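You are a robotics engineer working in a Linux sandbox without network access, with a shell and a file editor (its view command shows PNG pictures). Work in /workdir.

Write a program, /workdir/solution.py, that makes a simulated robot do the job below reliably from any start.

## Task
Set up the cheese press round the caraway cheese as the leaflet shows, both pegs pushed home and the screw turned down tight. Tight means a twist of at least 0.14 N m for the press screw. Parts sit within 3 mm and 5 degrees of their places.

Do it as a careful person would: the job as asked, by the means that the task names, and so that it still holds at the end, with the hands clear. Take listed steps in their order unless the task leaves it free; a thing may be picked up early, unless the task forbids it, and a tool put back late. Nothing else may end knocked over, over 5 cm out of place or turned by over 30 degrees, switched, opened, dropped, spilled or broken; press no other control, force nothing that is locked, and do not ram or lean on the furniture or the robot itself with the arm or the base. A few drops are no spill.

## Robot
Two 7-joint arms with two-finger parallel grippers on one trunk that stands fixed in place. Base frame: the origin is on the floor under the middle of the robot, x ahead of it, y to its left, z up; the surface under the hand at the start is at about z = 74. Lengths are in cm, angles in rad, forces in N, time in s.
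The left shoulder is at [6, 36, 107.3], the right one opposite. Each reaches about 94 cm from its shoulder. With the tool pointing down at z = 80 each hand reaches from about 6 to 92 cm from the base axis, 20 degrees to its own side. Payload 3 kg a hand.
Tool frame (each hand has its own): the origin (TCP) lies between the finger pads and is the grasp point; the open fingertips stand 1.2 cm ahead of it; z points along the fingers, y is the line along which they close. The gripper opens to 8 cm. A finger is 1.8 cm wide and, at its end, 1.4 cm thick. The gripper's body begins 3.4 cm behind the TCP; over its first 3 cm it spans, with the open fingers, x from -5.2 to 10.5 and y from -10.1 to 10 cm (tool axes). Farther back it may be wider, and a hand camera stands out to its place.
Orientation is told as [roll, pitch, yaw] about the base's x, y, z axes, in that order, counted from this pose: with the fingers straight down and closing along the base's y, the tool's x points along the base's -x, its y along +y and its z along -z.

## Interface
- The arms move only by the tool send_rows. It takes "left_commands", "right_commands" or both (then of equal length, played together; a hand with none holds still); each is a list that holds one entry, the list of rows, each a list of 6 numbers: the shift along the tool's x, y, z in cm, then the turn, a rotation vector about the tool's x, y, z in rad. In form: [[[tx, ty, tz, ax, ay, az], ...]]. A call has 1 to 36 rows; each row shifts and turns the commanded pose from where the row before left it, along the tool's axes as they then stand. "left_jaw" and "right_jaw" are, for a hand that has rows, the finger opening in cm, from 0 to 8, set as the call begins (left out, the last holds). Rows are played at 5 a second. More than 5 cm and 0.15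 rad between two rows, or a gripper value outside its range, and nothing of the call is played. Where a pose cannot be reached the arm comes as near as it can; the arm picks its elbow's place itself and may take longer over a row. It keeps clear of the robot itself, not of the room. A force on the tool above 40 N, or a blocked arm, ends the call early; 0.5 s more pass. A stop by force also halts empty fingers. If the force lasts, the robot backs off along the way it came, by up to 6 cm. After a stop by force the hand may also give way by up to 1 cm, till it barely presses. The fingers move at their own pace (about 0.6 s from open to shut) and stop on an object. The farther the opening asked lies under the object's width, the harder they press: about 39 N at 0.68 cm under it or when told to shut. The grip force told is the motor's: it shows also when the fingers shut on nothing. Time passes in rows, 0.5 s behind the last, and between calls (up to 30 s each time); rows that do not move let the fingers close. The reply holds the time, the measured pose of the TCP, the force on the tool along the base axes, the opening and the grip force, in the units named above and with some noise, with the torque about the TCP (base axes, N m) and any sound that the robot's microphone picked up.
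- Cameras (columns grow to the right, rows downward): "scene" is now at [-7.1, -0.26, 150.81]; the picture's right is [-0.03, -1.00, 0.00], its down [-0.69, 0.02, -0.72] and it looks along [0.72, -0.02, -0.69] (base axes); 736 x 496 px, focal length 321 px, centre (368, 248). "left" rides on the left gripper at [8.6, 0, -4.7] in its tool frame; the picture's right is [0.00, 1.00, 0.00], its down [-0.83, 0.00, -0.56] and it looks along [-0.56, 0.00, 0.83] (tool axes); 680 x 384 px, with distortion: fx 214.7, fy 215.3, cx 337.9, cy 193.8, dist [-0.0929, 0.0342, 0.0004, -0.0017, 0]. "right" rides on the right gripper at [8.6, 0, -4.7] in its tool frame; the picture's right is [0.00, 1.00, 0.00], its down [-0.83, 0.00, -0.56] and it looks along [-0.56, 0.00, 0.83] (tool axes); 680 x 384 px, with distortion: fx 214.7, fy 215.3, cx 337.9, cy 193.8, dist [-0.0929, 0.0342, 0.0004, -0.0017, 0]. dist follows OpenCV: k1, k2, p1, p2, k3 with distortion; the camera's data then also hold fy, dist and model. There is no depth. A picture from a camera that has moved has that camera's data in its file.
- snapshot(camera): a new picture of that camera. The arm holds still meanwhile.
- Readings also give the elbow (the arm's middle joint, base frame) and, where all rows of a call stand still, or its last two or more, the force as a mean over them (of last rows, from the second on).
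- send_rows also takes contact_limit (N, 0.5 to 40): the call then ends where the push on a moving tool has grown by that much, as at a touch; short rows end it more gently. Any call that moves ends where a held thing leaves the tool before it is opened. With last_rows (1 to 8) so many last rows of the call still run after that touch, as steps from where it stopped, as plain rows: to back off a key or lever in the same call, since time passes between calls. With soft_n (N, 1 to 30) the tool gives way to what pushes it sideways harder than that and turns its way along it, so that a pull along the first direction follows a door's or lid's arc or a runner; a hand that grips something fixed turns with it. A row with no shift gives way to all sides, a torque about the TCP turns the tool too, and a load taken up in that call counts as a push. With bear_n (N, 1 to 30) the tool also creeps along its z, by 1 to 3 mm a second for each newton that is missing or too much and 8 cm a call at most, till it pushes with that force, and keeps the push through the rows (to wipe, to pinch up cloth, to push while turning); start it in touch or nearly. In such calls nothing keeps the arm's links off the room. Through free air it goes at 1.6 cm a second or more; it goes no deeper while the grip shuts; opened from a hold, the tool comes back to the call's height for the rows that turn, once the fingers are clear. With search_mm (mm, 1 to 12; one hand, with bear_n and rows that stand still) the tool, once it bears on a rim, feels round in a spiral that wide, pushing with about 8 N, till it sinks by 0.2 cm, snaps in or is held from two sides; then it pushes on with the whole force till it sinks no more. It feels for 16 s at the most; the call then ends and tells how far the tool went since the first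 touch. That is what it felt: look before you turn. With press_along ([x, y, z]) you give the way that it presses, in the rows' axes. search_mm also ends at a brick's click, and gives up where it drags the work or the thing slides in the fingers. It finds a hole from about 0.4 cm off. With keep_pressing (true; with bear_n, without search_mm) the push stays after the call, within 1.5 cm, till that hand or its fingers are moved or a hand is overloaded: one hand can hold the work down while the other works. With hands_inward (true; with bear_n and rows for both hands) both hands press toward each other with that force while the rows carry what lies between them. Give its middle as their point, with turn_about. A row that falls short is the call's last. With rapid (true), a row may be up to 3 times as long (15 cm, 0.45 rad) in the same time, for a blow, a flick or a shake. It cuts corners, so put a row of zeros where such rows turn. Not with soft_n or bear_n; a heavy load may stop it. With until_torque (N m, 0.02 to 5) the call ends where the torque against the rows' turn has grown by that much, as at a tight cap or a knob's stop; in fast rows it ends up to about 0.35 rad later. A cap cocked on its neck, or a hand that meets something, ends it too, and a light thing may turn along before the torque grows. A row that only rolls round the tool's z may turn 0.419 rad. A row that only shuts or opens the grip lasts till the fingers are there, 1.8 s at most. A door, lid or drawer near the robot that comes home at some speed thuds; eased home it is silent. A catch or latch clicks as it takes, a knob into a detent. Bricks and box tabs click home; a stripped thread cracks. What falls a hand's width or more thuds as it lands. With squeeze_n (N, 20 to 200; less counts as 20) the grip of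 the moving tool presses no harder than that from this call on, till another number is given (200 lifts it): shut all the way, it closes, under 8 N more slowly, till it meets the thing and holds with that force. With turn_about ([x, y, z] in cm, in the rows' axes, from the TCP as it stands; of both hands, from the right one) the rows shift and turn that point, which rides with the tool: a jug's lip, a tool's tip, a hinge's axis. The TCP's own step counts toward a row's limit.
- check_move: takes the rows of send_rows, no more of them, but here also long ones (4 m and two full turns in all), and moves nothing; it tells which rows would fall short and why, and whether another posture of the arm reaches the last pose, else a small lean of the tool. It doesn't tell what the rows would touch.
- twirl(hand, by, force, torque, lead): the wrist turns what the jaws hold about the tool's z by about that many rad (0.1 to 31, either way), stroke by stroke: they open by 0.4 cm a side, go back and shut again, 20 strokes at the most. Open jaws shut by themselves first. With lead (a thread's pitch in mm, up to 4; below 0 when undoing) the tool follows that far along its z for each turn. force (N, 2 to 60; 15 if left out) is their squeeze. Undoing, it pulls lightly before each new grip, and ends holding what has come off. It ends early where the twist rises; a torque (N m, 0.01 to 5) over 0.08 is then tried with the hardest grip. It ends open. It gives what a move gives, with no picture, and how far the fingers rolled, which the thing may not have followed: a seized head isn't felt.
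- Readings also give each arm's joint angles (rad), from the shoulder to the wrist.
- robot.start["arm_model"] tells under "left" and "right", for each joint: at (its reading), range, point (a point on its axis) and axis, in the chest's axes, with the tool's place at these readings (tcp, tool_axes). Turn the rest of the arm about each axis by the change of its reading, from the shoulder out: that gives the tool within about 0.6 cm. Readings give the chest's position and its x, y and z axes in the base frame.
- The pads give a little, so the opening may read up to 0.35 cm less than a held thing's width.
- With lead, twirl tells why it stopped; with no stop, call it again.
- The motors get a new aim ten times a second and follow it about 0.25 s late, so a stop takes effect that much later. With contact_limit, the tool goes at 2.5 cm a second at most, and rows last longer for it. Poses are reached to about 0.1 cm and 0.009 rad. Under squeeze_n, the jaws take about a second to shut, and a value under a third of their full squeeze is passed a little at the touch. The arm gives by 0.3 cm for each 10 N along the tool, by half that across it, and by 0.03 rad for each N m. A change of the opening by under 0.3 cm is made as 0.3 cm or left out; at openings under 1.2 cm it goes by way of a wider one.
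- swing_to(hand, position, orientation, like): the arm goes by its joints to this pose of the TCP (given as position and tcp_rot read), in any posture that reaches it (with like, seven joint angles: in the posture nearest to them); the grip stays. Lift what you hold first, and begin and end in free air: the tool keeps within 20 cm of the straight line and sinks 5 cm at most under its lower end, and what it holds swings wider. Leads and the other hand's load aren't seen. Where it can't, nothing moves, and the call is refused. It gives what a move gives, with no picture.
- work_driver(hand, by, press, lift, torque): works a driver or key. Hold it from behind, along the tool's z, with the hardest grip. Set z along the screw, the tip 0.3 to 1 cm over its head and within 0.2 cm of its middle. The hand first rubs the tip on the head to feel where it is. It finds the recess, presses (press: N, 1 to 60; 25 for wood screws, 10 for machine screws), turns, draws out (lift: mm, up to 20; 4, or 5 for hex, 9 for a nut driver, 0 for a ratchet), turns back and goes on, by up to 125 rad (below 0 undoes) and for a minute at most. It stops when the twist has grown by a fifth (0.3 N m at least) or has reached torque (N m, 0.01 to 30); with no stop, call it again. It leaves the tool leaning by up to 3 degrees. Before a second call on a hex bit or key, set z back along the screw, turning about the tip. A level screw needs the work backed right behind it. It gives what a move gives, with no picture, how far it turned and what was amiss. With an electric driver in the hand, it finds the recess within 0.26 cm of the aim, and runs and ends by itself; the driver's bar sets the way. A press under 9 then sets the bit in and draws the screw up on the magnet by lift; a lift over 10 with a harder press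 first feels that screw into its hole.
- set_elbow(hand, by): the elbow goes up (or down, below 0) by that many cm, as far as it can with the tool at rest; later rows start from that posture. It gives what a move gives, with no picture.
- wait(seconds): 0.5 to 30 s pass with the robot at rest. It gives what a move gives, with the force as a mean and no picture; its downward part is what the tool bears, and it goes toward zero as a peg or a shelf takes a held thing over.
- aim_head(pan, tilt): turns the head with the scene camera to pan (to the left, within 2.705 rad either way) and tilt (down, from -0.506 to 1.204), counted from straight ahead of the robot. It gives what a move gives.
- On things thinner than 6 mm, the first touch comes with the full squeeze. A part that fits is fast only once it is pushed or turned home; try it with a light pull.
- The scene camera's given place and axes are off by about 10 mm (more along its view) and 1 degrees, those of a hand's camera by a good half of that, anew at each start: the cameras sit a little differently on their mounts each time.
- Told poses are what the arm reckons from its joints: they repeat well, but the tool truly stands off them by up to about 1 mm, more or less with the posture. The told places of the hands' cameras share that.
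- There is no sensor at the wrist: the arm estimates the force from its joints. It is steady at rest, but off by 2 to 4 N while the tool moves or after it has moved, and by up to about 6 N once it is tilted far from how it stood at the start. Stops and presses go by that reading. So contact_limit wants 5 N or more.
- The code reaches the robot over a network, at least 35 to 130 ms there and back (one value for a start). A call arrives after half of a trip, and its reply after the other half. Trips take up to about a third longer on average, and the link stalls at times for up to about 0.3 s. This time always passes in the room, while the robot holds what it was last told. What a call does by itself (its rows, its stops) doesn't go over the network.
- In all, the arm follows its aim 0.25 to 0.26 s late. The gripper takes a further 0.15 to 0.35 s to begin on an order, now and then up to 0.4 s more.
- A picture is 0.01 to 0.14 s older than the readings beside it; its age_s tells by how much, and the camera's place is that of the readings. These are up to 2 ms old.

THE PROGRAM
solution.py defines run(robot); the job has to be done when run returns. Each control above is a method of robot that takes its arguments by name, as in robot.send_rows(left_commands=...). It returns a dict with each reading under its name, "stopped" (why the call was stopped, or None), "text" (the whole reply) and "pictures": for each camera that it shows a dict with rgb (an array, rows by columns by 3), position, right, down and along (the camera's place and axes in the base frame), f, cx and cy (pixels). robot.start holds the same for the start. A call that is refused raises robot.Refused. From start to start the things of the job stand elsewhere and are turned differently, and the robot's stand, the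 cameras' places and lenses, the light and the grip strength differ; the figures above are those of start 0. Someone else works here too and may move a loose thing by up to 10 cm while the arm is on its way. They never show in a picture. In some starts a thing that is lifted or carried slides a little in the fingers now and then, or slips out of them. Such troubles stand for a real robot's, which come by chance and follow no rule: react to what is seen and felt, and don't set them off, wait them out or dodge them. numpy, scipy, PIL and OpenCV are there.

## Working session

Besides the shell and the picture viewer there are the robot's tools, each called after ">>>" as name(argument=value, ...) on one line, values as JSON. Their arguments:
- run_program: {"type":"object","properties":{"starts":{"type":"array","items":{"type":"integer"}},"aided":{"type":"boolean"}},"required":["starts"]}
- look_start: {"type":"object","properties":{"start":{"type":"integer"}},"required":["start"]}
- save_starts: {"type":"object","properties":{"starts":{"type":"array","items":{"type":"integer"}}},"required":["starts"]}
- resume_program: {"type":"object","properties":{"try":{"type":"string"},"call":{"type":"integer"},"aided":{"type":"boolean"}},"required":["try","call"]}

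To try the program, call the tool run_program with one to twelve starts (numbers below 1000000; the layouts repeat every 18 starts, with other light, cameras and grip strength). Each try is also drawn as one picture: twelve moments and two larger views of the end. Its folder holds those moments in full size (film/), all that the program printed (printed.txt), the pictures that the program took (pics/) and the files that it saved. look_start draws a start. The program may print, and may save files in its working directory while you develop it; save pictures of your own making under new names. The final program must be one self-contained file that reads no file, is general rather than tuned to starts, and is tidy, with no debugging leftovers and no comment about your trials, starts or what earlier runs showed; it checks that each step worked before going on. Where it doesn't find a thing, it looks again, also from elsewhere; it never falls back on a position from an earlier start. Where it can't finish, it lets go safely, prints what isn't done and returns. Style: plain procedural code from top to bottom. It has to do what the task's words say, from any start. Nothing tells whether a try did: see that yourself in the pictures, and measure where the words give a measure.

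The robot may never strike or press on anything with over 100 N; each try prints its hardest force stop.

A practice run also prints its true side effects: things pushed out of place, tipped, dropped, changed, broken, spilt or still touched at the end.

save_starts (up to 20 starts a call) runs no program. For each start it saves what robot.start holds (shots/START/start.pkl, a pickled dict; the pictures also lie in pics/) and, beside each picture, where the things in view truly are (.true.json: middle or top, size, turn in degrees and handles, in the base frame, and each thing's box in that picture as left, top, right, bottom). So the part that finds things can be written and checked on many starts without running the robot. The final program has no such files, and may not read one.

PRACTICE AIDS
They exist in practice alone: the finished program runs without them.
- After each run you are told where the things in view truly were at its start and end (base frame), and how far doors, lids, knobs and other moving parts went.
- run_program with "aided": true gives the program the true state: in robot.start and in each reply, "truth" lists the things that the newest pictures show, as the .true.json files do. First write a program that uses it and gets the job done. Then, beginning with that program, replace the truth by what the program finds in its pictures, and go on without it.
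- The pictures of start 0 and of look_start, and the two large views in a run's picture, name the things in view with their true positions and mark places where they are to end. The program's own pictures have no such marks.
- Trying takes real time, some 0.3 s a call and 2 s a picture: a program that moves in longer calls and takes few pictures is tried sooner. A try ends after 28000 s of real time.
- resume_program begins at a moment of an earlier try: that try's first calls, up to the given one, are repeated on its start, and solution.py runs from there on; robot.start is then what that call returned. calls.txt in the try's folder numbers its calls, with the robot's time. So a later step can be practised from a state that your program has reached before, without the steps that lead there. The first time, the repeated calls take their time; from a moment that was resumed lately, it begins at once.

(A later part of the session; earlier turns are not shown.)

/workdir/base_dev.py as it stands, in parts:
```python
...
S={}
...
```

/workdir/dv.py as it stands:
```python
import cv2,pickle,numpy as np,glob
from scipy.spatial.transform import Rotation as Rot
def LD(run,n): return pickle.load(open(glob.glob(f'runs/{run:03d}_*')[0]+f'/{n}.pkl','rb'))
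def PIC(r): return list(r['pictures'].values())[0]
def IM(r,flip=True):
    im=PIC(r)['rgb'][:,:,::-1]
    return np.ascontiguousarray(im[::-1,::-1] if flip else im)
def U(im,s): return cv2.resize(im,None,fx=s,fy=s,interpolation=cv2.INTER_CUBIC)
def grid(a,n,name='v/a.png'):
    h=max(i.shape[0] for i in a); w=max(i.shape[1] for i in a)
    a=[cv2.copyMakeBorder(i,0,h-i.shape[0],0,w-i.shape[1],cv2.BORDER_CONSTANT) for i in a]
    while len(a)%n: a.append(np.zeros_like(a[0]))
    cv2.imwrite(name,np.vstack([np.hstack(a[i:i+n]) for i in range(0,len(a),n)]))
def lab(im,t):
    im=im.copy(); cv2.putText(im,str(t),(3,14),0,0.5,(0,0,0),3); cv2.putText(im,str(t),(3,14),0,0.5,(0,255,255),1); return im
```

View /workdir/v/a.png

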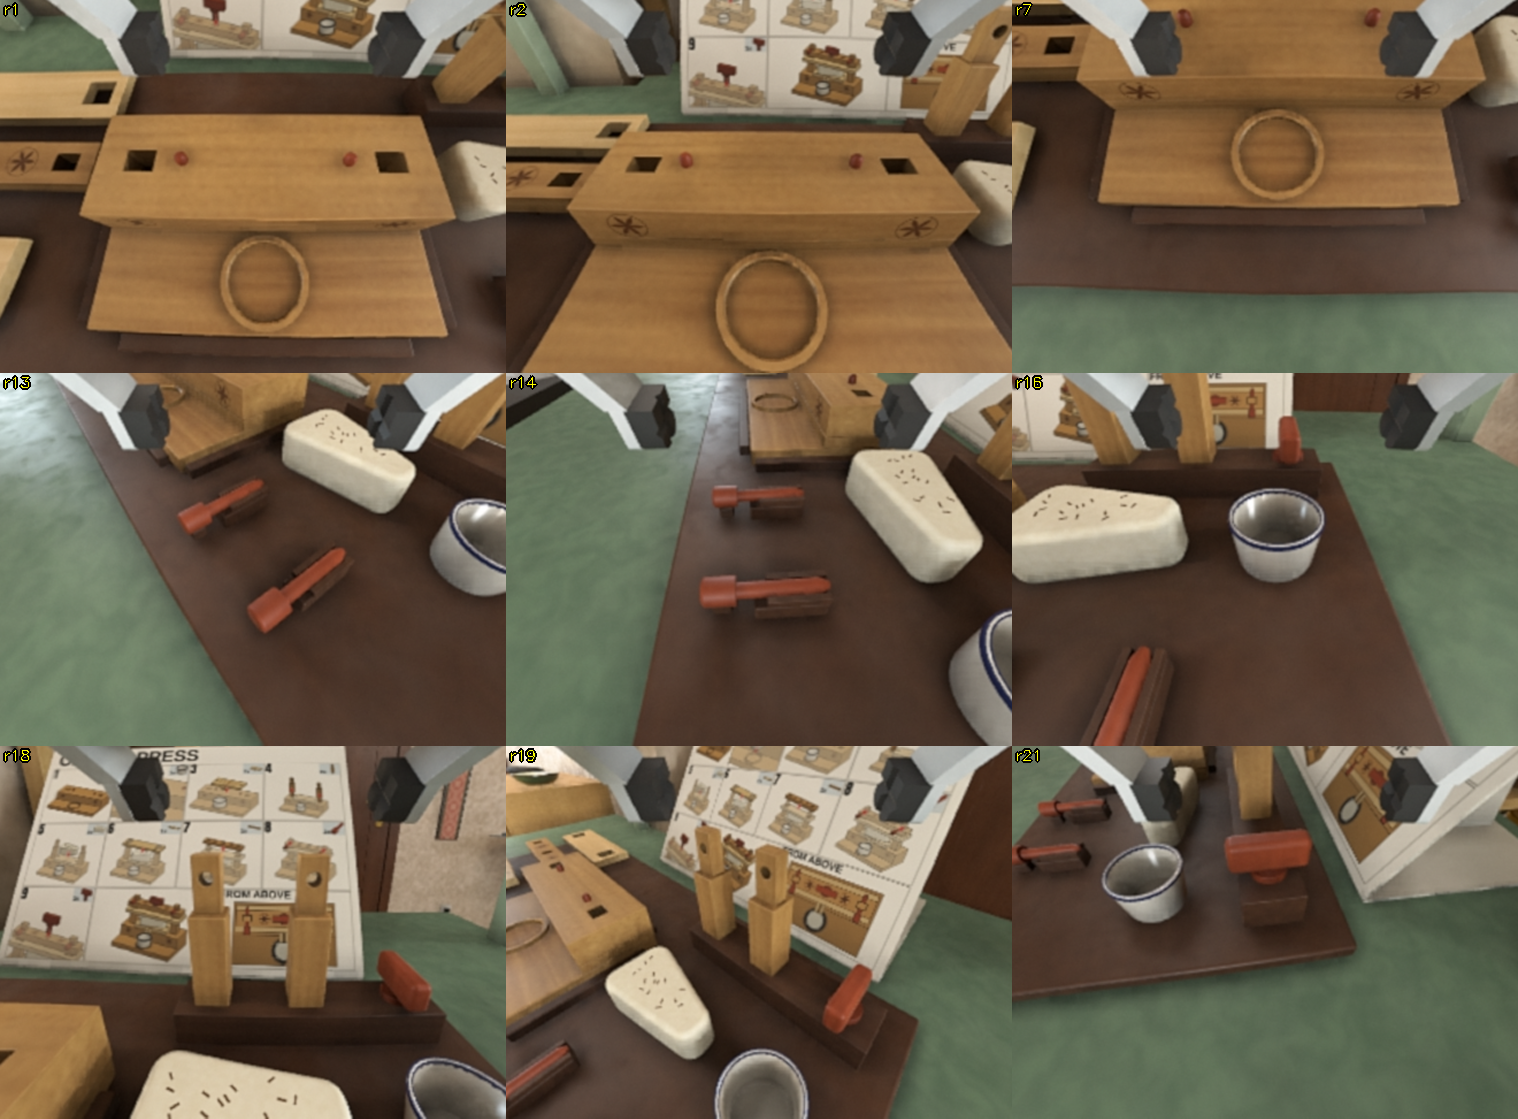

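```bash
cd /workdir; mkdir -p src; cat > ba.py <<'E'
# development only: feature bundle adjustment for the mount of a hand camera
from dv import *
from scipy.optimize import least_squares
import itertools,sys,re
K=np.array([[214.7,0,337.9],[0,215.3,193.8],[0,0,1]]); D=np.array([-0.0929,0.0342,0.0004,-0.0017,0])
def camT(p):
    T=np.eye(4); R=np.c_[p['right'],p['down'],p['along']]; u,_,v=np.linalg.svd(R); T[:3,:3]=u@v; T[:3,3]=p['position']; return T
def expm(d):
    T=np.eye(4); T[:3,:3]=Rot.from_rotvec(d[3:6]).as_matrix(); T[:3,3]=d[:3]; return T
told={}
for l in open('runs/005_start12/printed.txt'):
    m=re.match(r'([rl]\d+) [\d.]+ (\[.*?\]) (\[.*?\])',l)
    if m:
        T=np.eye(4); T[:3,3]=eval(m[2]); T[:3,:3]=Rot.from_euler('xyz',eval(m[3])).as_matrix()@np.diag([-1,1,-1]); told[m[1]]=T
a=np.arctan2(0.5614,0.8275)
M=np.eye(4); M[:3,3]=[8.6,0,-4.7]; M[:3,:3]=np.c_[[0,1,0],[-np.cos(a),0,-np.sin(a)],[-np.sin(a),0,np.cos(a)]]
if __name__=='__main__':
  for side,n in (('r',22),('l',11)):
    names=[side+str(i) for i in range(n)]; P=[PIC(LD(5,k)) for k in names]
    sift=cv2.SIFT_create(contrastThreshold=0.015); F=[]
    for p in P:
        g=cv2.cvtColor(p['rgb'],cv2.COLOR_RGB2GRAY); mask=np.full(g.shape,255,np.uint8); mask[260:,90:260]=0; mask[260:,410:590]=0
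        k,d=sift.detectAndCompute(g,mask); F.append((cv2.undistortPoints(np.array([q.pt for q in k])[:,None]-0.25,K,D)[:,0],d))
    pairs=[]
    for i,j in itertools.combinations(range(n),2):
        m=[x for x,y in cv2.BFMatcher().knnMatch(F[i][1],F[j][1],2) if x.distance<0.7*y.distance]
        if len(m)>8: pairs.append((i,j,np.c_[F[i][0][[x.queryIdx for x in m]],np.ones(len(m))],np.c_[F[j][0][[x.trainIdx for x in m]],np.ones(len(m))]))
    for mode in ('cam','told'):
        T0=[camT(p) if mode=='cam' else told[k]@M for p,k in zip(P,names)]
        def res(d):
            T=[t@expm(d) for t in T0]; o=[]
            for i,j,a,b in pairs:
                Q=np.linalg.inv(T[j])@T[i]; t=Q[:3,3]; E=np.array([[0,-t[2],t[1]],[t[2],0,-t[0]],[-t[1],t[0],0]])@Q[:3,:3]
                l=a@E.T; m=b@E; o.append(215*(b*l).sum(1)/np.sqrt(l[:,0]**2+l[:,1]**2+m[:,0]**2+m[:,1]**2))
            return np.concatenate(o)
        s=least_squares(res,np.zeros(6),loss='cauchy',f_scale=2); s=least_squares(res,s.x,loss='cauchy',f_scale=0.4)
        print(side,mode,len(s.fun),np.median(abs(s.fun)),s.x.round(4))
E
python3 ba.py
```

```text
r cam 8076 0.8571553315871824 [ 0.4216  0.6115  0.2231  0.0076  0.0123 -0.0053]
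r told 8076 0.9217862636936516 [ 0.4217  0.6477  0.1889  0.0062  0.0126 -0.0057]
l cam 1405 8.14650085548502 [ 0.1527  0.3518  0.785  -0.0009  0.0078 -0.0037]
l told 1405 8.133548918674707 [ 0.1512  0.3787  0.7471 -0.0027  0.007  -0.0047]
```

```bash
cd /workdir; cat > tri.py <<'E'
from ba import *
CAL={'r':np.array([0.4216,0.6115,0.2231,0.0076,0.0123,-0.0053]),'l':np.array([0.1527,0.3518,0.785,-0.0009,0.0078,-0.0037])}
def cam(n): return camT(PIC(LD(5,n)))@expm(CAL[n[0]])
TILE={n:(506*(i%3),373*(i//3)) for i,n in enumerate(('r1','r2','r7','r13','r14','r16','r18','r19','r21'))}
def ray(n,x,y):
    x=(x-TILE[n][0]+.5)/1.15-.5+120; y=(y-TILE[n][1]+.5)/1.15-.5+60
    u=cv2.undistortPoints(np.array([[[679-x,383-y]]],float),K,D)[0,0]; T=cam(n); d=T[:3,:3]@np.r_[u,1]; return T[:3,3],d/np.linalg.norm(d)
def tri(*o):
    A=np.zeros((3,3)); b=np.zeros(3)
    for q in o:
        p,d=ray(*q); P=np.eye(3)-np.outer(d,d); A+=P; b+=P@p
    return np.linalg.solve(A,b).round(2)
def onplane(q,ax,v):
    p,d=ray(*q); return (p+d*(v-p[ax])/d[ax]).round(2)
def rect(n,ax,v,ur,vr,s=50,T=None,img=None):
    """image of plane axis=v; horizontal axis ur=(axis,from,to), vertical vr=(axis,from,to)"""
    if T is None: T=cam(n); img=PIC(LD(5,n))['rgb']
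    u=np.linspace(ur[1],ur[2],int(abs(ur[2]-ur[1])*s)+1); w=np.linspace(vr[1],vr[2],int(abs(vr[2]-vr[1])*s)+1)
    X=np.zeros((len(w),len(u),3)); X[...,ax]=v; X[...,ur[0]]=u[None]; X[...,vr[0]]=w[:,None]
    c=(X.reshape(-1,3)-T[:3,3])@T[:3,:3]; px=cv2.projectPoints(c,np.zeros(3),np.zeros(3),K,D)[0].reshape(len(w),len(u),2).astype(np.float32)
    im=cv2.remap(np.ascontiguousarray(img[:,:,::-1]),px[...,0],px[...,1],cv2.INTER_CUBIC); g=im.copy()
    for k in range(int(np.ceil(min(ur[1:]))),int(max(ur[1:]))+1):
        x=int(round(abs(k-ur[1])*s)); cv2.line(g,(x,0),(x,len(w)),(255,255,0),1); cv2.putText(im,str(k),(x+1,len(w)-3),0,0.35,(0,255,255),1)
    for k in range(int(np.ceil(min(vr[1:]))),int(max(vr[1:]))+1):
        y=int(round(abs(k-vr[1])*s)); cv2.line(g,(0,y),(len(u),y),(255,255,0),1); cv2.putText(im,str(k),(1,y-1),0,0.35,(0,255,255),1)
    return lab(cv2.addWeighted(im,.75,g,.25,0),'   '+n)
if __name__=='__main__':
    print('BL',tri(('r1',111,116),('r2',614,133)),'BR',tri(('r1',419,117),('r2',925,133)),'FL',tri(('r1',80,214),('r2',569,208),('r7',1049,78)),'FR',tri(('r1',455,220),('r2',980,212),('r7',1485,80)))
    print('mort',tri(('r1',141,161),('r2',644,165)),tri(('r1',392,162),('r2',899,166)))
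    print('step',tri(('r1',88,328),('r7',1099,201)),tri(('r1',447,335),('r7',1459,205)))
    print('ring',tri(('r1',265,284),('r2',772,311),('r7',1277,154)))
    print('dowel',tri(('r1',182,158),('r2',686,158),('r7',1185,17)))
    print('peg',tri(('r13',345,549),('r14',831,585),('r16',1143,648)))
    print('hole',onplane(('r18',315,878),0,72.1),tri(('r18',315,878),('r19',769,873)),'rack',tri(('r18',444,1015),('r21',1240,902)),onplane(('r18',175,1013),2,77.8),onplane(('r18',444,1015),2,77.8),onplane(('r18',180,981),2,77.8))
    grid([rect('r18',0,71.8,(1,-19,-25),(2,89,77)),rect('r20',1,-23.2,(0,70,76),(2,89,77)),rect('r21',1,-29.4,(0,69,77),(2,83,75),75),rect('r14',2,76.8,(1,-20,-26),(0,60,51),65)],4)
E
python3 tri.py
```

```text
BL [68.55 12.47 80.19] BR [ 68.3  -10.16  80.56] FL [61.01 11.63 81.2 ] FR [61.25 -9.84 80.57]
mort [64.96  8.96 80.29] [64.97 -7.14 80.36]
step [55.24 11.75 76.86] [ 55.15 -10.31  76.31]
ring [58.04  0.92 77.09]
dowel [64.87  6.05 80.97]
peg [ 58.43 -23.12  77.11]
hole [ 72.1  -22.04  86.88] [ 72.53 -22.18  86.72] rack [ 70.95 -31.31  77.84] [ 71.13 -13.19  77.8 ] [ 71.02 -31.35  77.8 ] [ 74.68 -12.48  77.8 ]
```

View /workdir/v/a.png

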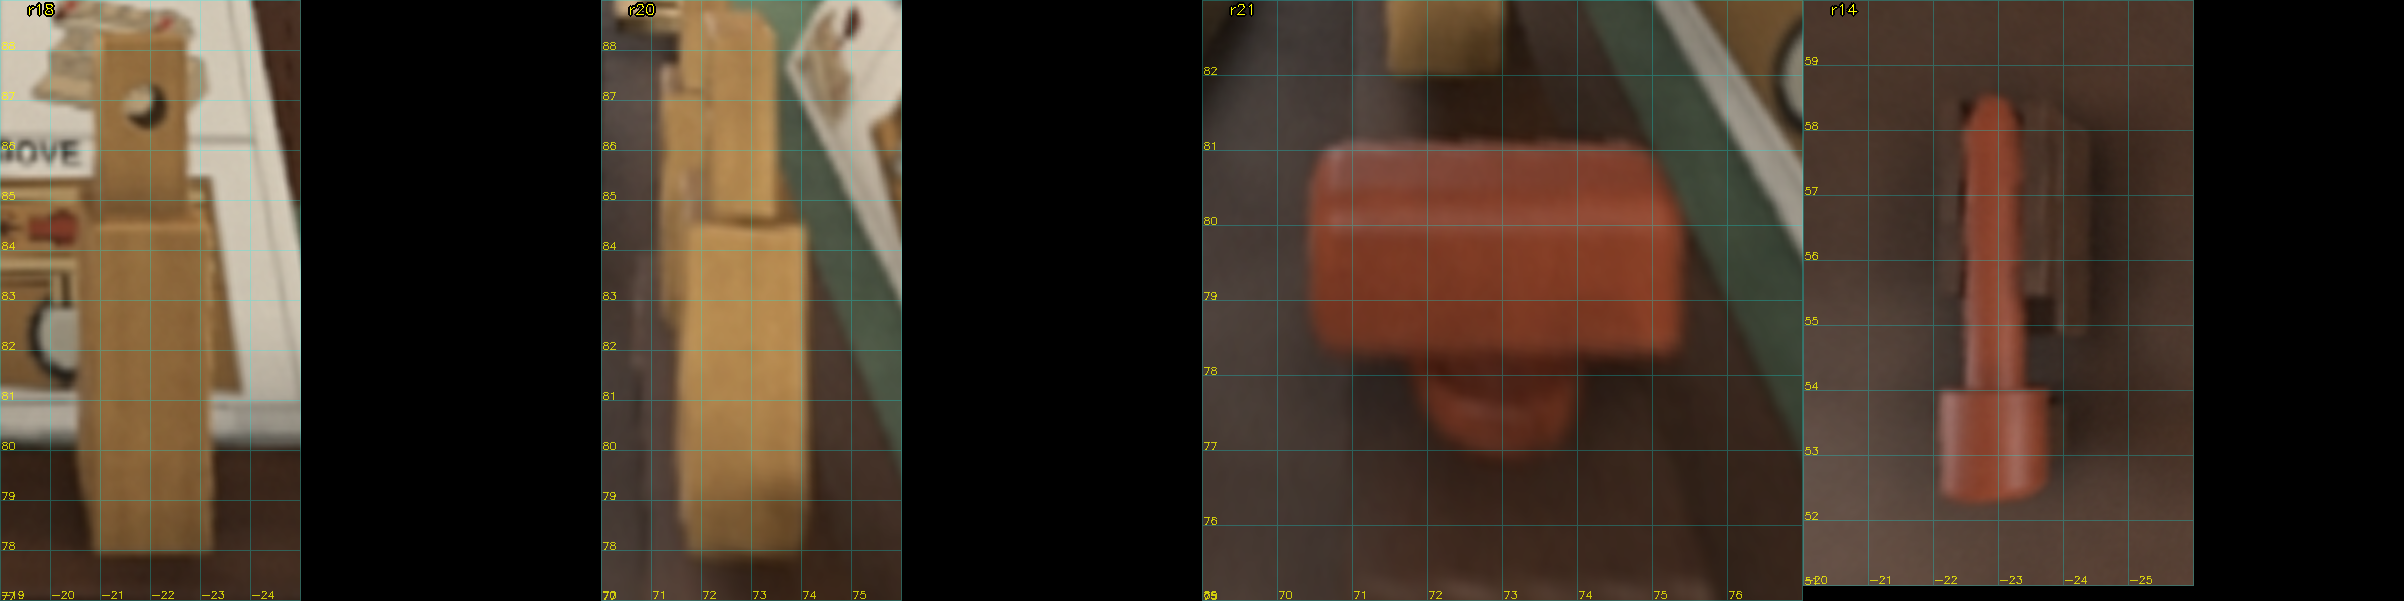

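```bash
cd /workdir; cat > src/10_geom.py <<'E'
import cv2
import numpy as np
from scipy.spatial import ConvexHull
from scipy.spatial.transform import Rotation

# ---------------------------------------------------------------- poses (4 x 4, cm)

X, Y, Z = np.eye(3)


def frame(t=(0, 0, 0), R=None):
    T = np.eye(4)
    T[:3, 3] = t
    if R is not None:
        T[:3, :3] = R
    return T


def shift(x=0.0, y=0.0, z=0.0):
    return frame((x, y, z))


def turn(axis, angle):
    return frame(R=Rotation.from_rotvec(np.asarray(axis, float) * angle).as_matrix())


def twist(d):
    return frame(d[:3], Rotation.from_rotvec(d[3:6]).as_matrix())


def untwist(T):
    return np.r_[T[:3, 3], Rotation.from_matrix(T[:3, :3]).as_rotvec()]


def inv(T):
    return frame(-T[:3, :3].T @ T[:3, 3], T[:3, :3].T)


def place(T, points):
    return np.asarray(points, float) @ T[:3, :3].T + T[:3, 3]


def unit(v):
    return v / np.maximum(np.linalg.norm(v, axis=-1, keepdims=True), 1e-9)


def angle_between(a, b):
    return float(np.arccos(np.clip(unit(a) @ unit(b), -1, 1)))


def heading(v):
    return float(np.arctan2(v[1], v[0]))


def wrap(angle):
    return (angle + np.pi) % (2 * np.pi) - np.pi


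# ---------------------------------------------------------------- shapes


def box(x0, x1, y0, y1, z0, z1):
    return np.array([[x, y, z] for x in (x0, x1) for y in (y0, y1) for z in (z0, z1)], float)


def circle(radius, z, x=0.0, y=0.0, sides=24):
    a = np.arange(sides) * 2 * np.pi / sides
    return np.c_[x + radius * np.cos(a), y + radius * np.sin(a), np.full(sides, z)]


def oblong(half_x, half_y, z, x=0.0, y=0.0):
    return np.array([[x + a * half_x, y + b * half_y, z] for a, b in ((1, 1), (-1, 1), (-1, -1), (1, -1))])


def lathe(profile, x=0.0, y=0.0):
    return np.vstack([circle(r, z, x, y) for r, z in profile])


def planes_of(points):
    return np.unique(ConvexHull(points).equations.round(5), axis=0)


def make_shape(solids=(), rims=(), outlines=(), fillers=(), spacing=0.2):
    """A body as sampled edges plus the convex solids that hide things behind it.

    Solids give both, outlines only edges, fillers only hide; rims are (loop, face normal)."""
    corners, edges = [], []
    for points in [*solids, *outlines]:
        hull, first = ConvexHull(points), sum(map(len, corners))
        corners.append(points)
        for i, neighbours in enumerate(hull.neighbors):
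            for k, j in enumerate(neighbours):
                n1, n2 = hull.equations[i, :3], hull.equations[j, :3]
                if j > i and n1 @ n2 < 0.9999:
                    a, b = np.delete(hull.simplices[i], k) + first
                    edges.append((a, b, n1, n2, n1 @ n2 < 0.6))
    for points, normal in rims:
        first = sum(map(len, corners))
        corners.append(points)
        edges += [(first + i, first + (i + 1) % len(points), normal, normal, True) for i in range(len(points))]
    corners = np.vstack(corners)
    samples = []
    for a, b, n1, n2, sharp in edges:
        count = max(1, int(np.linalg.norm(corners[b] - corners[a]) / spacing))
        samples += [(a, b, (i + 0.5) / count, n1, n2, sharp) for i in range(count)]
    a, b, t, n1, n2, sharp = map(np.array, zip(*samples))
    bodies = [*solids, *fillers]
    return dict(points=corners[a] + t[:, None] * (corners[b] - corners[a]), along=unit(corners[b] - corners[a]),
                n1=n1, n2=n2, sharp=sharp, bodies=bodies, planes=[planes_of(p) for p in bodies],
                dev=(a, b, t))
E
cat > src/30_vision.py <<'E'
# ---------------------------------------------------------------- pictures


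def project(view, points):
    """Pixels of points given in the camera's own frame."""
    z = np.maximum(points[:, 2], 1e-3)
    x, y = np.clip(points[:, 0] / z, -4, 4), np.clip(points[:, 1] / z, -4, 4)
    k1, k2, p1, p2, k3 = view["dist"]
    r2 = x * x + y * y
    gain = 1 + r2 * (k1 + r2 * (k2 + r2 * k3))
    u = x * gain + 2 * p1 * x * y + p2 * (r2 + 2 * x * x)
    v = y * gain + p1 * (r2 + 2 * y * y) + 2 * p2 * x * y
    K = view["K"]
    return np.c_[K[0, 0] * u + K[0, 2], K[1, 1] * v + K[1, 2]]


def in_picture(view, pixels, margin=3):
    height, width = view["rgb"].shape[:2]
    return np.all((pixels > margin) & (pixels < [width - 1 - margin, height - 1 - margin]), axis=1)


def hidden(eye, points, things, slack=0.04):
    """Which points lie behind or inside one of the things, each a (shape, pose)."""
    covered = np.zeros(len(points), bool)
    for shape, T in things:
        local, origin = place(inv(T), points), place(inv(T), eye)
        rays = origin - local
        for body, planes in zip(shape["bodies"], shape["planes"]):
            middle = body.mean(0)
            along = np.clip(((middle - local) * rays).sum(1) / (rays * rays).sum(1), 0, 1)
            off = np.linalg.norm(local + along[:, None] * rays - middle, axis=1)
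            near = np.flatnonzero((off < np.linalg.norm(body - middle, axis=1).max()) & ~covered)
            depth = local[near] @ planes[:, :3].T + planes[:, 3] + slack
            rate = rays[near] @ planes[:, :3].T
            t = -depth / np.where(np.abs(rate) < 1e-9, 1e-9, rate)
            enter = np.where(rate < -1e-9, t, 0).max(1, initial=0)
            leave = np.where(rate >= -1e-9, t, 1).min(1, initial=1)
            covered[near] = enter < leave
    return covered


def visible_edges(view, shape, T, others):
    """Indices, pixels and picture normals of the edge samples that the camera sees."""
    to_camera = inv(view["pose"]) @ T
    sight = unit(inv(to_camera)[:3, 3] - shape["points"])
    f1, f2 = (shape["n1"] * sight).sum(1), (shape["n2"] * sight).sum(1)
    index = np.flatnonzero((f1 * f2 < 0) | (shape["sharp"] & (np.minimum(f1, f2) > 0.12)))
    points = place(to_camera, shape["points"][index])
    pixels = project(view, points)
    keep = in_picture(view, pixels) & (points[:, 2] > 1.5)
    index, pixels = index[keep], pixels[keep]
    keep = ~hidden(view["pose"][:3, 3], place(T, shape["points"][index]), [(shape, T), *others, *view["fingers"]])
    index, pixels = index[keep], pixels[keep]
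    step = project(view, place(to_camera, shape["points"][index] + 0.01 * shape["along"][index])) - pixels
    return index, pixels, unit(step)[:, ::-1] * [1, -1]


def sample(image, pixels):
    pixels = pixels.astype(np.float32)
    return cv2.remap(image, pixels[..., 0], pixels[..., 1], cv2.INTER_LINEAR, borderMode=cv2.BORDER_REPLICATE)


def trace_edges(view, pixels, normals, reach):
    """Offset along each normal to the likeliest edge within reach, and that edge's contrast."""
    offsets = np.arange(-reach - 1.5, reach + 1.6, 0.5)
    line = pixels[:, None] + offsets[:, None] * normals[:, None]
    sideways = (normals[:, ::-1] * [1, -1])[:, None]
    profile = sum(sample(view["smooth"], line + k * sideways) for k in (-1, 0, 1)) / 3
    slope = np.linalg.norm(profile[:, 2:] - profile[:, :-2], axis=2)
    peak = (slope[:, 1:-1] >= slope[:, :-2]) & (slope[:, 1:-1] >= slope[:, 2:])
    merit = peak * np.sqrt(slope[:, 1:-1]) * np.exp(-0.5 * (offsets[2:-2] / (0.8 * reach)) ** 2)
    best, rows = merit.argmax(1) + 1, np.arange(len(pixels))
    before, top, after = slope[rows, best - 1], slope[rows, best], slope[rows, best + 1]
    fine = np.clip(0.5 * (before - after) / np.minimum(before - 2 * top + after, -1e-6), -1, 1)
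    return offsets[best + 1] + 0.5 * fine, top * (merit.max(1) > 0)


def match_edges(view, shape, T, others, reach):
    index, pixels, normals = visible_edges(view, shape, T, others)
    if not len(index):
        return None
    offset, contrast = trace_edges(view, pixels, normals, reach)
    return dict(index=index, points=shape["points"][index], normals=normals, offset=offset,
                found=pixels + offset[:, None] * normals, weight=np.clip((contrast - 3) / 15, 0, 1))


def edge_misfit(view, to_camera, match):
    return ((project(view, place(to_camera, match["points"])) - match["found"]) * match["normals"]).sum(1)
E
cat > fitdims.py <<'E'
# development only: fit the dimensions of the parts
import sys,json,os
from ba import camT,expm,M,K,D,told
from dv import *
exec(open('src/10_geom.py').read()); exec(open('src/30_vision.py').read())
def finger_shape():
    return make_shape([box(-1.05,1.05,-0.25,1.6,-1.0,1.35),np.vstack([oblong(1.15,0.75,-0.8,0,0.9),oblong(1.3,1.0,-2.6,0,1.8),oblong(1.3,1.3,-3.8,0,1.5)])])
FS=finger_shape()
def mkview(p,cal,w=8):
    T0=camT(p); tool=T0@inv(M)
    return dict(rgb=p['rgb'],smooth=cv2.GaussianBlur(p['rgb'].astype(np.float32),(0,0),0.7),K=K,dist=D,T0=T0,pose=T0@expm(cal),fingers=[(FS,tool@shift(0,w/2)),(FS,tool@turn(Z,np.pi)@shift(0,w/2))])
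def sideways(p): return p[:,[2,0,1]]
P=dict(b_x0=-3.6,b_x1=3.6,b_y=11,b_top=5.2,b_sx=-9.8,b_sz=1.4,m_y=8,m_hx=0.8,m_hy=0.95,d_y=5.1,d_r=0.4,d_z=5.6,r_x=-7,r_o=2.7,r_i=2.25,r_z=1.8,
 p_h=1.2,p_sh=6.7,p_tx=0.7,p_ty=0.9,p_top=10.3,p_hz=9.0,p_hr=0.45,
 g_hl=1.6,g_hr=0.7,g_r=0.4,g_tip=0.6,g_tr=0.15,
 s_l=2.5,s_w=0.6,s_z0=3.2,s_z1=5.2,s_cr=1.2,
 c_r0=2.0,c_r1=2.5,c_h=3.0,
 dr_x=2.85,dr_y=6.2,dr_sx=-5.05,dr_sy=0.9,dr_hy=5.1,dr_hr=0.45,dr_t=1.2,dr_sz=1.2,
 pb_x=2.9,pb_y=10.4,pb_hy=8,pb_hhx=1.4,pb_hhy=1.4,pb_t=1.2,
 cb_x=1.8,cb_y=10.4,cb_hy=8,cb_hhx=0.8,cb_hhy=1.0,cb_r=0.7,cb_t=1.8,
 ch_y0=3.75,ch_x0=1.9,ch_y1=-3.75,ch_x1=0.6,ch_r=0.9,ch_e=0.35,ch_h=3.4)
if os.path.exists('dims.json'): P.update(json.load(open('dims.json')))
def pieces(P):
    globals().update(P); S={}
    S['base']=dict(solids=[box(b_x0,b_x1,-b_y,b_y,0,b_top),box(b_sx,b_x0,-b_y,b_y,0,b_sz)]+[lathe([(d_r,b_top),(d_r,d_z),(0.15,6.0)],0,s*d_y) for s in (1,-1)],
        rims=[(oblong(m_hx,m_hy,b_top,0,s*m_y),Z) for s in (1,-1)]+[(circle(r_o,r_z,r_x),Z),(circle(r_i,r_z,r_x),Z)])
    S['post']=dict(solids=[box(-p_h,p_h,-p_h,p_h,0,p_sh),box(-p_tx,p_tx,-p_ty,p_ty,p_sh,p_top)],rims=[(sideways(circle(p_hr,s*p_tx,0,p_hz)),s*X) for s in (1,-1)])
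    S['peg']=dict(solids=[sideways(lathe([(g_hr,-3),(g_hr,-3+g_hl)])),sideways(lathe([(g_r,-3+g_hl),(g_r,3-g_tip),(g_tr,3)]))])
    S['screw']=dict(solids=[box(-s_l,s_l,-s_w,s_w,s_z0,s_z1),lathe([(s_cr,2.6),(s_cr,s_z0)])])
    S['cup']=dict(solids=[lathe([(c_r0,0),(c_r1,c_h)])])
    S['drain']=dict(solids=[box(-dr_x,dr_x,-dr_y,dr_y,0,dr_t),box(dr_sx,-dr_x,-dr_sy,dr_sy,0,dr_sz)],rims=[(circle(dr_hr,dr_t,0,s*dr_hy),Z) for s in (1,-1)])
    S['press']=dict(solids=[box(-pb_x,pb_x,-pb_y,pb_y,0,pb_t)],rims=[(oblong(pb_hhx,pb_hhy,pb_t,0,s*pb_hy),Z) for s in (1,-1)])
    S['bar']=dict(solids=[box(-cb_x,cb_x,-cb_y,cb_y,0,cb_t)],rims=[(oblong(cb_hhx,cb_hhy,cb_t,0,s*cb_hy),Z) for s in (1,-1)]+[(circle(cb_r,cb_t),Z)])
    prof=[(ch_r-ch_e,0),(ch_r-.3*ch_e,.3*ch_e),(ch_r,ch_e),(ch_r,ch_h-ch_e),(ch_r-.3*ch_e,ch_h-.3*ch_e),(ch_r-ch_e,ch_h)]
    S['cheese']=dict(solids=[np.vstack([lathe(prof,s*x,y) for s in (1,-1) for x,y in ((ch_x0,ch_y0),(ch_x1,ch_y1))])])
    return S
def verts(p): return np.vstack(p.get('solids',[])+[r[0] for r in p.get('rims',[])])
TH=[('base',shift(65,1,75.2)),('post',shift(73,-15.5,77.8)),('post',shift(73,-22,77.8)),('peg',shift(55.5,-16,76.8)),('peg',shift(55.5,-23,76.8)),('screw',shift(73,-29,75.2)),('cup',shift(65,-28,75.2)),
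    ('drain',shift(57.5,24.5,76)),('press',shift(73.5,24.5,76)),('bar',shift(66,24.5,76)),('cheese',shift(65,-18,75.2))]
def overlay(v,things,s=2):
    im=U(np.ascontiguousarray(v['rgb'][:,:,::-1]),s)
    for i,(sh,T) in enumerate(things):
        _,px,_=visible_edges(v,sh,T,things[:i]+things[i+1:])
        for q in px: cv2.circle(im,tuple(np.round(((q+.5)*s-.5)*8).astype(int)),5,(255,255,0),-1,cv2.LINE_AA,3)
    return np.ascontiguousarray(im[::-1,::-1])
if __name__=='__main__':
    mode=sys.argv[1] if len(sys.argv)>1 else 'cam'
    names=['r%d'%i for i in range(22)]+['l%d'%i for i in range(11)]
    cal=np.array([0.4216,0.6115,0.2231,0.0076,0.0123,-0.0053,0.1527,0.3518,0.785,-0.0009,0.0078,-0.0037])
    if os.path.exists('cal12.npy'): cal=np.load('cal12.npy')
    V=[mkview(PIC(LD(5,n)),cal[:6] if n[0]=='r' else cal[6:]) for n in names]
    if mode=='told':
        for n,v in zip(names,V): v['T0']=told[n]@M
    keys=list(P); x=np.r_[cal,[P[k] for k in keys],np.zeros(6*len(V))]; nk=12+len(keys)
    def cams(x): return [v['T0']@expm(x[:6] if n[0]=='r' else x[6:12])@expm(x[nk+6*i:nk+6*i+6]) for i,(n,v) in enumerate(zip(names,V))]
    sig=np.r_[np.ones(12),np.ones(len(keys))*0.5,np.tile([.01,.01,.01,.0004,.0004,.0004],len(V))]
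    for reach in ([6,5,4,3,3,2,2,2] if not os.path.exists('cal12.npy') else [3,2,2,2]):
        pc=pieces(dict(zip(keys,x[12:nk]))); SH={k:make_shape(**p) for k,p in pc.items()}
        things=[(SH[k],T) for k,T in TH]; ms=[]
        for i,(v,c) in enumerate(zip(V,cams(x))):
            v['pose']=c
            for j,(k,T) in enumerate(TH):
                if np.linalg.norm(T[:3,3]-c[:3,3])>28: continue
                m=match_edges(v,SH[k],T,things[:j]+things[j+1:],reach)
                if m: ms.append((i,k,T,m))
        def res(x,only=None):
            vv={k:verts(p) for k,p in pieces(dict(zip(keys,x[12:nk]))).items()}; C=cams(x); o=[]
            for i,k,T,m in ms:
                a,b,t=[q[m['index']] for q in SH[k]['dev']]; m['points']=vv[k][a]+t[:,None]*(vv[k][b]-vv[k][a])
                o.append(edge_misfit(V[i],inv(C[i])@T,m))
            return np.concatenate(o)
        r0=res(x); w0=np.concatenate([m['weight'] for *_,m in ms]); vi=np.concatenate([np.full(len(m['weight']),i) for i,_,_,m in ms])
        J=np.zeros((len(r0),len(x)))
        for q in range(nk):
            d=np.zeros(len(x)); d[q]=1e-4; J[:,q]=(res(x+d)-r0)/1e-4
        for q in range(6):
            d=np.zeros(len(x)); d[nk+q::6]=1e-4; J[np.arange(len(r0)),nk+6*vi+q]=(res(x+d)-r0)/1e-4
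        d=np.zeros(len(x)); pr=np.r_[np.zeros(nk),x[nk:]]
        for it in range(6):
            r=r0+J@d; w=w0/(1+(r/(0.25*reach))**2)*0.3
            d=-np.linalg.solve(J.T@(J*w[:,None])+np.diag(1/sig**2),J.T@(w*r0)+pr/sig**2)
        x=x+d; print(reach,len(r0),np.median(abs(r0[w0>.5])),np.median(abs(r[w0>.5])))
    print(x[:12].round(4)); print({k:round(float(v),3) for k,v in zip(keys,x[12:nk])}); print('view err rms',x[nk:].reshape(-1,6).std(0).round(4))
    if mode=='cam': np.save('cal12.npy',x[:12]); json.dump(dict(zip(keys,x[12:nk])),open('dims.json','w'))
    pickle.dump({n:overlay(v,things) for n,v in zip(names,V)},open('v/ov.pkl','wb'))
E
time python3 fitdims.py; python3 - <<'E'
from dv import *
o=pickle.load(open('v/ov.pkl','rb'))
grid([lab(o[n][160:720,280:1080],n) for n in ('r2','r9','r19','l0')],2)
E
```

```text
6 32290 0.6903153955936414 0.29752316793125844
5 31611 0.29116719961167314 0.27412985454027927
4 31648 0.27112598717211334 0.26134264150783276
3 31641 0.2580787762999502 0.257392866601873
3 31655 0.2605163753032803 0.26032230518464544
2 31654 0.2567055672407185 0.2633007280674946
2 31634 0.2647256702184648 0.2637162184554565
2 31633 0.2636068761348602 0.26349441280279695
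[ 4.417e-01  5.951e-01  2.870e-01  7.100e-03  1.280e-02 -4.800e-03
  2.306e-01  3.514e-01  7.622e-01  1.000e-04  5.100e-03 -4.200e-03]
{'b_x0': -3.614, 'b_x1': 3.56, 'b_y': 10.987, 'b_top': 5.179, 'b_sx': -9.783, 'b_sz': 1.528, 'm_y': 7.997, 'm_hx': 0.728, 'm_hy': 0.957, 'd_y': 5.19, 'd_r': 0.35, 'd_z': 5.814, 'r_x': -6.73, 'r_o': 2.768, 'r_i': 2.325, 'r_z': 2.072, 'p_h': 1.168, 'p_sh': 6.604, 'p_tx': 0.63, 'p_ty': 0.866, 'p_top': 10.275, 'p_hz': 8.887, 'p_hr': 0.432, 'g_hl': 1.584, 'g_hr': 0.695, 'g_r': 0.384, 'g_tip': 0.503, 'g_tr': 0.145, 's_l': 2.418, 's_w': 0.681, 's_z0': 3.364, 's_z1': 5.007, 's_cr': 1.189, 'c_r0': 2.129, 'c_r1': 2.512, 'c_h': 3.068, 'dr_x': 2.888, 'dr_y': 6.204, 'dr_sx': -4.972, 'dr_sy': 0.99, 'dr_hy': 5.2, 'dr_hr': 0.464, 'dr_t': 1.153, 'dr_sz': 0.929, 'pb_x': 2.885, 'pb_y': 10.394, 'pb_hy': 8.007, 'pb_hhx': 1.343, 'pb_hhy': 1.339, 'pb_t': 1.142, 'cb_x': 1.79, 'cb_y': 10.389, 'cb_hy': 7.998, 'cb_hhx': 0.744, 'cb_hhy': 0.982, 'cb_r': 0.809, 'cb_t': 1.751, 'ch_y0': 3.388, 'ch_x0': 1.546, 'ch_y1': -3.418, 'ch_x1': 0.163, 'ch_r': 1.308, 'ch_e': 0.544, 'ch_h': 3.418}
view err rms [0.0092 0.0109 0.0049 0.0003 0.0003 0.0001]
real	0m14.166s
user	0m17.042s
sys	0m0.764s
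```

View /workdir/v/a.png

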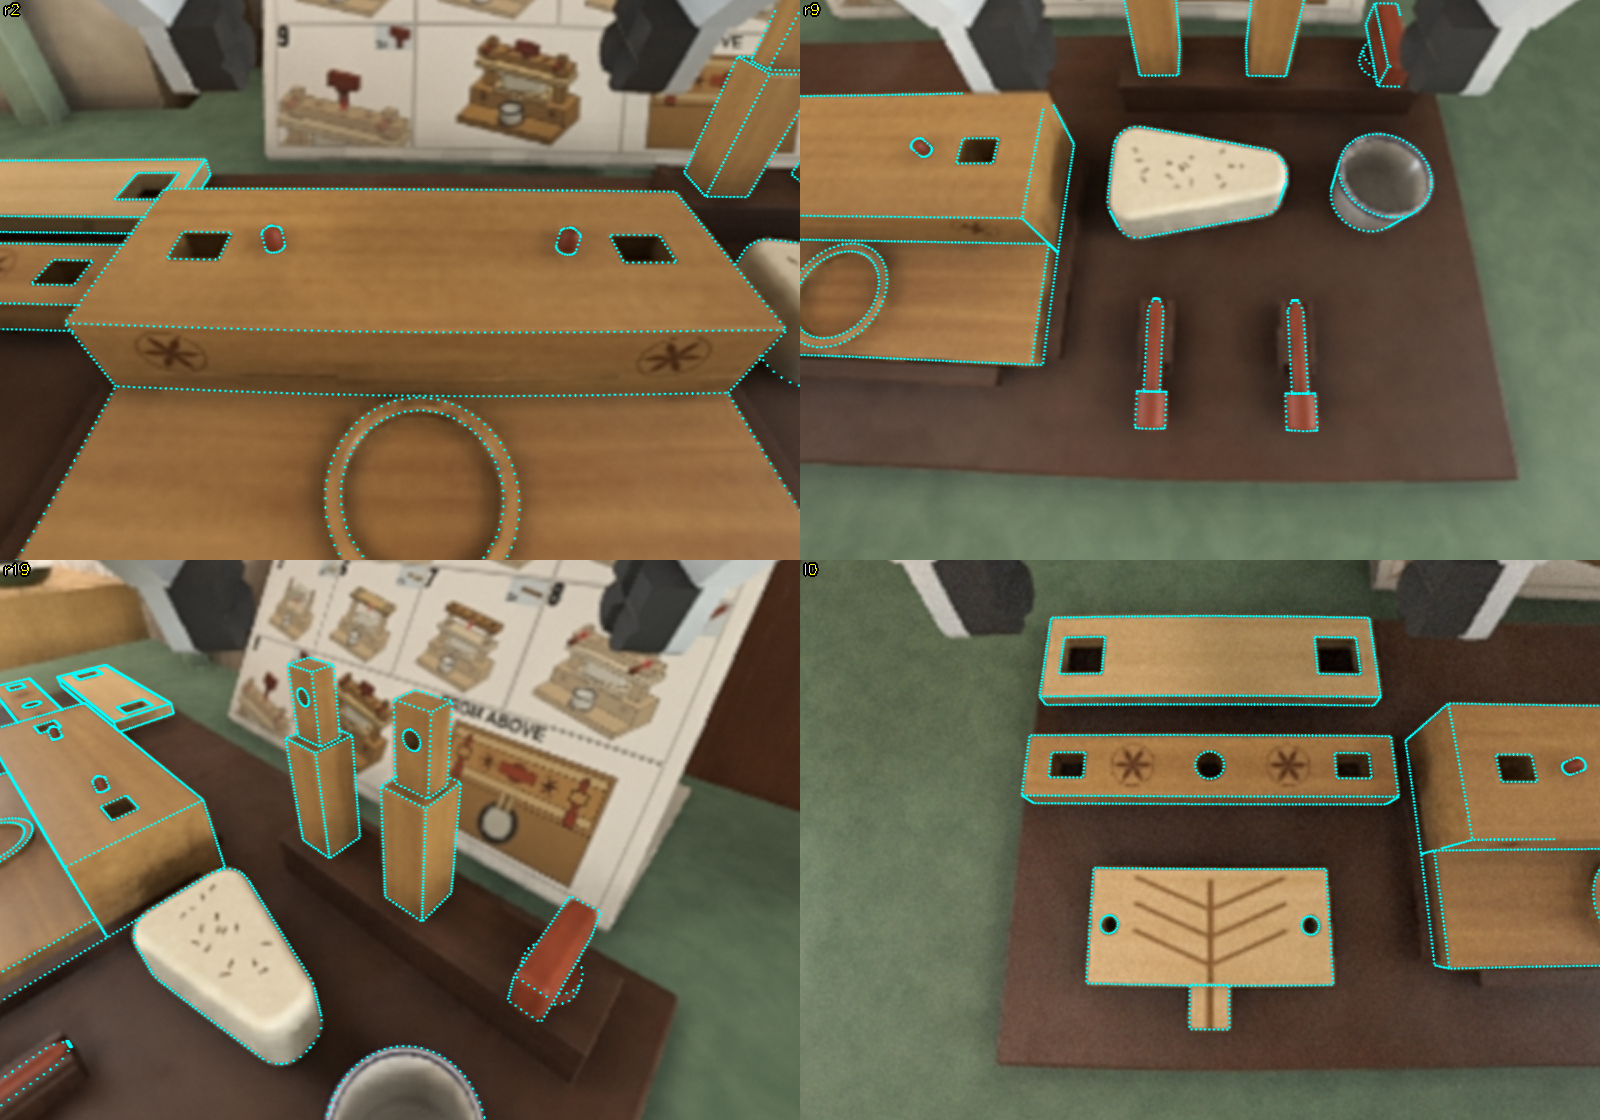

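```bash
cd /workdir; sed -i 's/np.tile(\[.01,.01,.01,.0004,.0004,.0004\]/np.tile([.05,.05,.05,.002,.002,.002]/' fitdims.py; cp dims.json dims0.json; cp cal12.npy cal12_0.npy; python3 fitdims.py told | tail -4 | cut -c1-1200; python3 fitdims.py cam | tail -4 | cut -c1-1200; cp dims0.json dims.json; cp cal12_0.npy cal12.npy
```

```text
[ 4.247e-01  6.335e-01  2.203e-01  9.300e-03  1.270e-02 -6.100e-03
  2.004e-01  3.792e-01  7.861e-01  2.000e-04  4.500e-03 -5.700e-03]
{'b_x0': -3.598, 'b_x1': 3.572, 'b_y': 10.993, 'b_top': 5.134, 'b_sx': -9.778, 'b_sz': 1.489, 'm_y': 7.999, 'm_hx': 0.723, 'm_hy': 0.957, 'd_y': 5.19, 'd_r': 0.344, 'd_z': 5.792, 'r_x': -6.719, 'r_o': 2.77, 'r_i': 2.325, 'r_z': 2.033, 'p_h': 1.17, 'p_sh': 6.569, 'p_tx': 0.614, 'p_ty': 0.868, 'p_top': 10.211, 'p_hz': 8.811, 'p_hr': 0.432, 'g_hl': 1.611, 'g_hr': 0.683, 'g_r': 0.366, 'g_tip': 0.487, 'g_tr': 0.132, 's_l': 2.386, 's_w': 0.669, 's_z0': 3.275, 's_z1': 4.937, 's_cr': 1.215, 'c_r0': 2.144, 'c_r1': 2.513, 'c_h': 3.023, 'dr_x': 2.886, 'dr_y': 6.205, 'dr_sx': -4.957, 'dr_sy': 0.999, 'dr_hy': 5.196, 'dr_hr': 0.463, 'dr_t': 1.143, 'dr_sz': 0.896, 'pb_x': 2.889, 'pb_y': 10.41, 'pb_hy': 8.009, 'pb_hhx': 1.342, 'pb_hhy': 1.341, 'pb_t': 1.122, 'cb_x': 1.791, 'cb_y': 10.394, 'cb_hy': 8.001, 'cb_hhx': 0.743, 'cb_hhy': 0.984, 'cb_r': 0.807, 'cb_t': 1.734, 'ch_y0': 3.396, 'ch_x0': 1.55, 'ch_y1': -3.432, 'ch_x1': 0.168, 'ch_r': 1.287, 'ch_e': 0.469, 'ch_h': 3.337}
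view err rms [0.0118 0.0162 0.0152 0.0005 0.0006 0.0007]
[ 0.436   0.6081  0.3277  0.0091  0.0129 -0.0049  0.2283  0.3547  0.7708
  0.0009  0.0055 -0.0042]
{'b_x0': -3.6, 'b_x1': 3.569, 'b_y': 10.99, 'b_top': 5.139, 'b_sx': -9.779, 'b_sz': 1.495, 'm_y': 7.997, 'm_hx': 0.723, 'm_hy': 0.957, 'd_y': 5.188, 'd_r': 0.344, 'd_z': 5.798, 'r_x': -6.72, 'r_o': 2.769, 'r_i': 2.324, 'r_z': 2.038, 'p_h': 1.168, 'p_sh': 6.548, 'p_tx': 0.612, 'p_ty': 0.866, 'p_top': 10.213, 'p_hz': 8.817, 'p_hr': 0.434, 'g_hl': 1.608, 'g_hr': 0.687, 'g_r': 0.37, 'g_tip': 0.491, 'g_tr': 0.131, 's_l': 2.383, 's_w': 0.672, 's_z0': 3.281, 's_z1': 4.928, 's_cr': 1.214, 'c_r0': 2.143, 'c_r1': 2.512, 'c_h': 3.031, 'dr_x': 2.885, 'dr_y': 6.207, 'dr_sx': -4.96, 'dr_sy': 0.998, 'dr_hy': 5.198, 'dr_hr': 0.463, 'dr_t': 1.145, 'dr_sz': 0.901, 'pb_x': 2.889, 'pb_y': 10.41, 'pb_hy': 8.009, 'pb_hhx': 1.341, 'pb_hhy': 1.341, 'pb_t': 1.118, 'cb_x': 1.791, 'cb_y': 10.395, 'cb_hy': 8.002, 'cb_hhx': 0.743, 'cb_hhy': 0.984, 'cb_r': 0.808, 'cb_t': 1.734, 'ch_y0': 3.398, 'ch_x0': 1.553, 'ch_y1': -3.434, 'ch_x1': 0.17, 'ch_r': 1.285, 'ch_e': 0.475, 'ch_h': 3.346}
view err rms [0.0265 0.0293 0.0176 0.0006 0.0007 0.0005]
```

```bash
cd /workdir; cat > src/proto_motion.py <<'E'
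import pickle
state={}
DOWN=frame(R=np.diag([-1.,1,-1]))
def call(name,**k):
    r=getattr(state['robot'],name)(**k)
    if 'left_position' in r: state['reading']=r
    if r.get('stopped'): print('   STOP:',r['stopped'])
    return r
def tool(hand):
    r=state['reading']; return frame(r[hand+'_position'],Rotation.from_euler('xyz',r[hand+'_tcp_rot']).as_matrix())@DOWN
def P(x,y,z,pitch=0,yaw=0,roll=0): return shift(x,y,z)@turn(Z,yaw)@turn(Y,-pitch)@turn(X,roll)@DOWN
def rows_between(A,B,step,spin):
    d=untwist(inv(A)@B); n=max(1,int(np.ceil(max(np.linalg.norm(d[:3])/step,np.linalg.norm(d[3:])/spin))))
    return [[float(v) for v in np.r_[Rotation.from_rotvec(-d[3:]*i/n).apply(d[:3]/n),d[3:]/n]] for i in range(n)]
def send(hand,rows,jaw=None,**k):
    k[hand+'_commands']=[rows]
    if jaw is not None: k[hand+'_jaw']=float(jaw)
    return call('send_rows',**k)
def move(hand,goal,step=3.5,spin=0.12,jaw=None,**k):
    rows=rows_between(tool(hand),goal,step,spin)
    for i in range(0,len(rows),36):
        r=send(hand,rows[i:i+36],jaw,**k)
        if r['stopped']: break
    return r
def err(hand,goal):
    T=tool(hand); return np.r_[T[:3,3]-goal[:3,3],Rotation.from_matrix(T[:3,:3]@goal[:3,:3].T).as_rotvec()].round(3).tolist()
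def show(h,tag=''):
    r=state['reading']; print(tag,r['time_s'],r[h+'_position'],r[h+'_tcp_rot'],'F',r[h+'_force'],'T',r[h+'_wrist_torque'],'w',r[h+'_width'],r[h+'_finger_force'])
def extra(r):
    print('   |',[l for l in r['text'].split('\n') if not l.startswith(('left_','right_','time_s','chest','head'))])
def grip(hand,w,**k): return send(hand,[[0.]*6],w,**k)
def snap(c,name):
    r=call('snapshot',camera=c); r['reading']=state['reading']; pickle.dump(r,open(name+'.pkl','wb')); return r
def truth(r,*names):
    for t in r.get('truth',[]):
        if any(n in t['name'] for n in names): print('   truth',t['name'],t['centre'],t['yaw'],t['tilt'],t['foot_top_z'])
def fine(hand,goal,n=2):
    for i in range(n): move(hand,goal)
E
cat src/10_geom.py src/proto_motion.py > solution.py; cat >> solution.py <<'E'
def run(robot):
    state['robot']=robot; state['reading']=robot.start
    h='right'
    move('left',P(50,42,100))
    g=P(65,-28,86); move(h,g); print(err(h,g))
    call('wait',seconds=0.5); print('wait',err(h,g)); call('wait',seconds=1); print('wait',err(h,g))
    for i in range(4): move(h,g); print(err(h,g))
    for d in (0.03,0.03,0.03,-0.03,-0.03,-0.03): send(h,[[d,0,0,0,0,0]]); print('step',d,err(h,g))
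    r=call('check_move',right_commands=[rows_between(tool(h),P(90,10,90),100,3)]); print(r)
    # cup
    move(h,P(65,-28,77.4),1.5); print(err(h,P(65,-28,77.4))); r=grip(h,0,squeeze_n=20); show(h,'cup grip'); extra(r)
    move(h,P(65,-28,86),2); show(h); snap(h,'cup0')
    move(h,P(58.27,1,86)); fine(h,P(58.27,1,80.5)); snap(h,'cup1')
    r=move(h,P(58.27,1,78.6),0.3,contact_limit=6); show(h,'cup down'); extra(r)
    grip(h,7); move(h,P(58.27,1,90)); truth(snap(h,'cup2'),'cup','base')
    move(h,P(50,-30,98))
    # drain board, by its width beside the spout
    h='left'; a=-np.pi/2
    move(h,P(57.5,26.6,86,0,a),jaw=8); fine(h,P(57.5,26.6,80,0,a)); snap(h,'dr0'); move(h,P(57.5,26.6,77.35,0,a),1); r=grip(h,0,squeeze_n=200); show(h,'drain grip')
    move(h,P(57.5,26.6,86,0,a),2); snap(h,'dr1'); move(h,P(65,3.1,86,0,a)); fine(h,P(65,3.1,83.2,0,a)); snap(h,'dr2'); show(h)
    r=move(h,P(65,3.1,81.3,0,a),0.3,contact_limit=6); show(h,'drain down'); extra(r)
    grip(h,7.5); move(h,P(65,3.1,92,0,a)); truth(snap(h,'dr3'),'drain','base')
    move(h,P(50,40,100,0,0))
    # posts
    h='right'
    for k,(y0,y1) in enumerate(((-15.5,9),(-22,-7))):
        pt=0.6
        move(h,P(70,y0,94,pt),jaw=4); fine(h,P(73,y0,90.5,pt),1); move(h,P(73,y0,86.4,pt),1); fine(h,P(73,y0,86.4,pt),1); snap(h,f'po{k}0'); r=grip(h,0); show(h,'post grip')
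        move(h,P(73,y0,90,pt),1); show(h,'lift'); move(h,P(73,y0,95,pt)); truth(snap(h,f'po{k}1'),'post')
        move(h,P(65,y1,95,pt)); fine(h,P(65,y1,92.2,pt),3); show(h,'hover'); truth(snap(h,f'po{k}2'),'post')
        r=move(h,P(65,y1,88.6,pt),0.25,contact_limit=6); show(h,'post down'); extra(r)
        if tool(h)[2,3]>89.5:
            r=send(h,[[0.]*6]*3,bear_n=10,search_mm=4,press_along=list(tool(h)[:3,:3].T@-Z)); show(h,'search'); extra(r)
        r=send(h,[[0.]*6]*8,bear_n=15,press_along=list(tool(h)[:3,:3].T@-Z)); show(h,'press'); extra(r)
        grip(h,4); move(h,P(63,y1,96,pt)); truth(snap(h,f'po{k}3'),'post','base')
E
```

```text
(no output)
```

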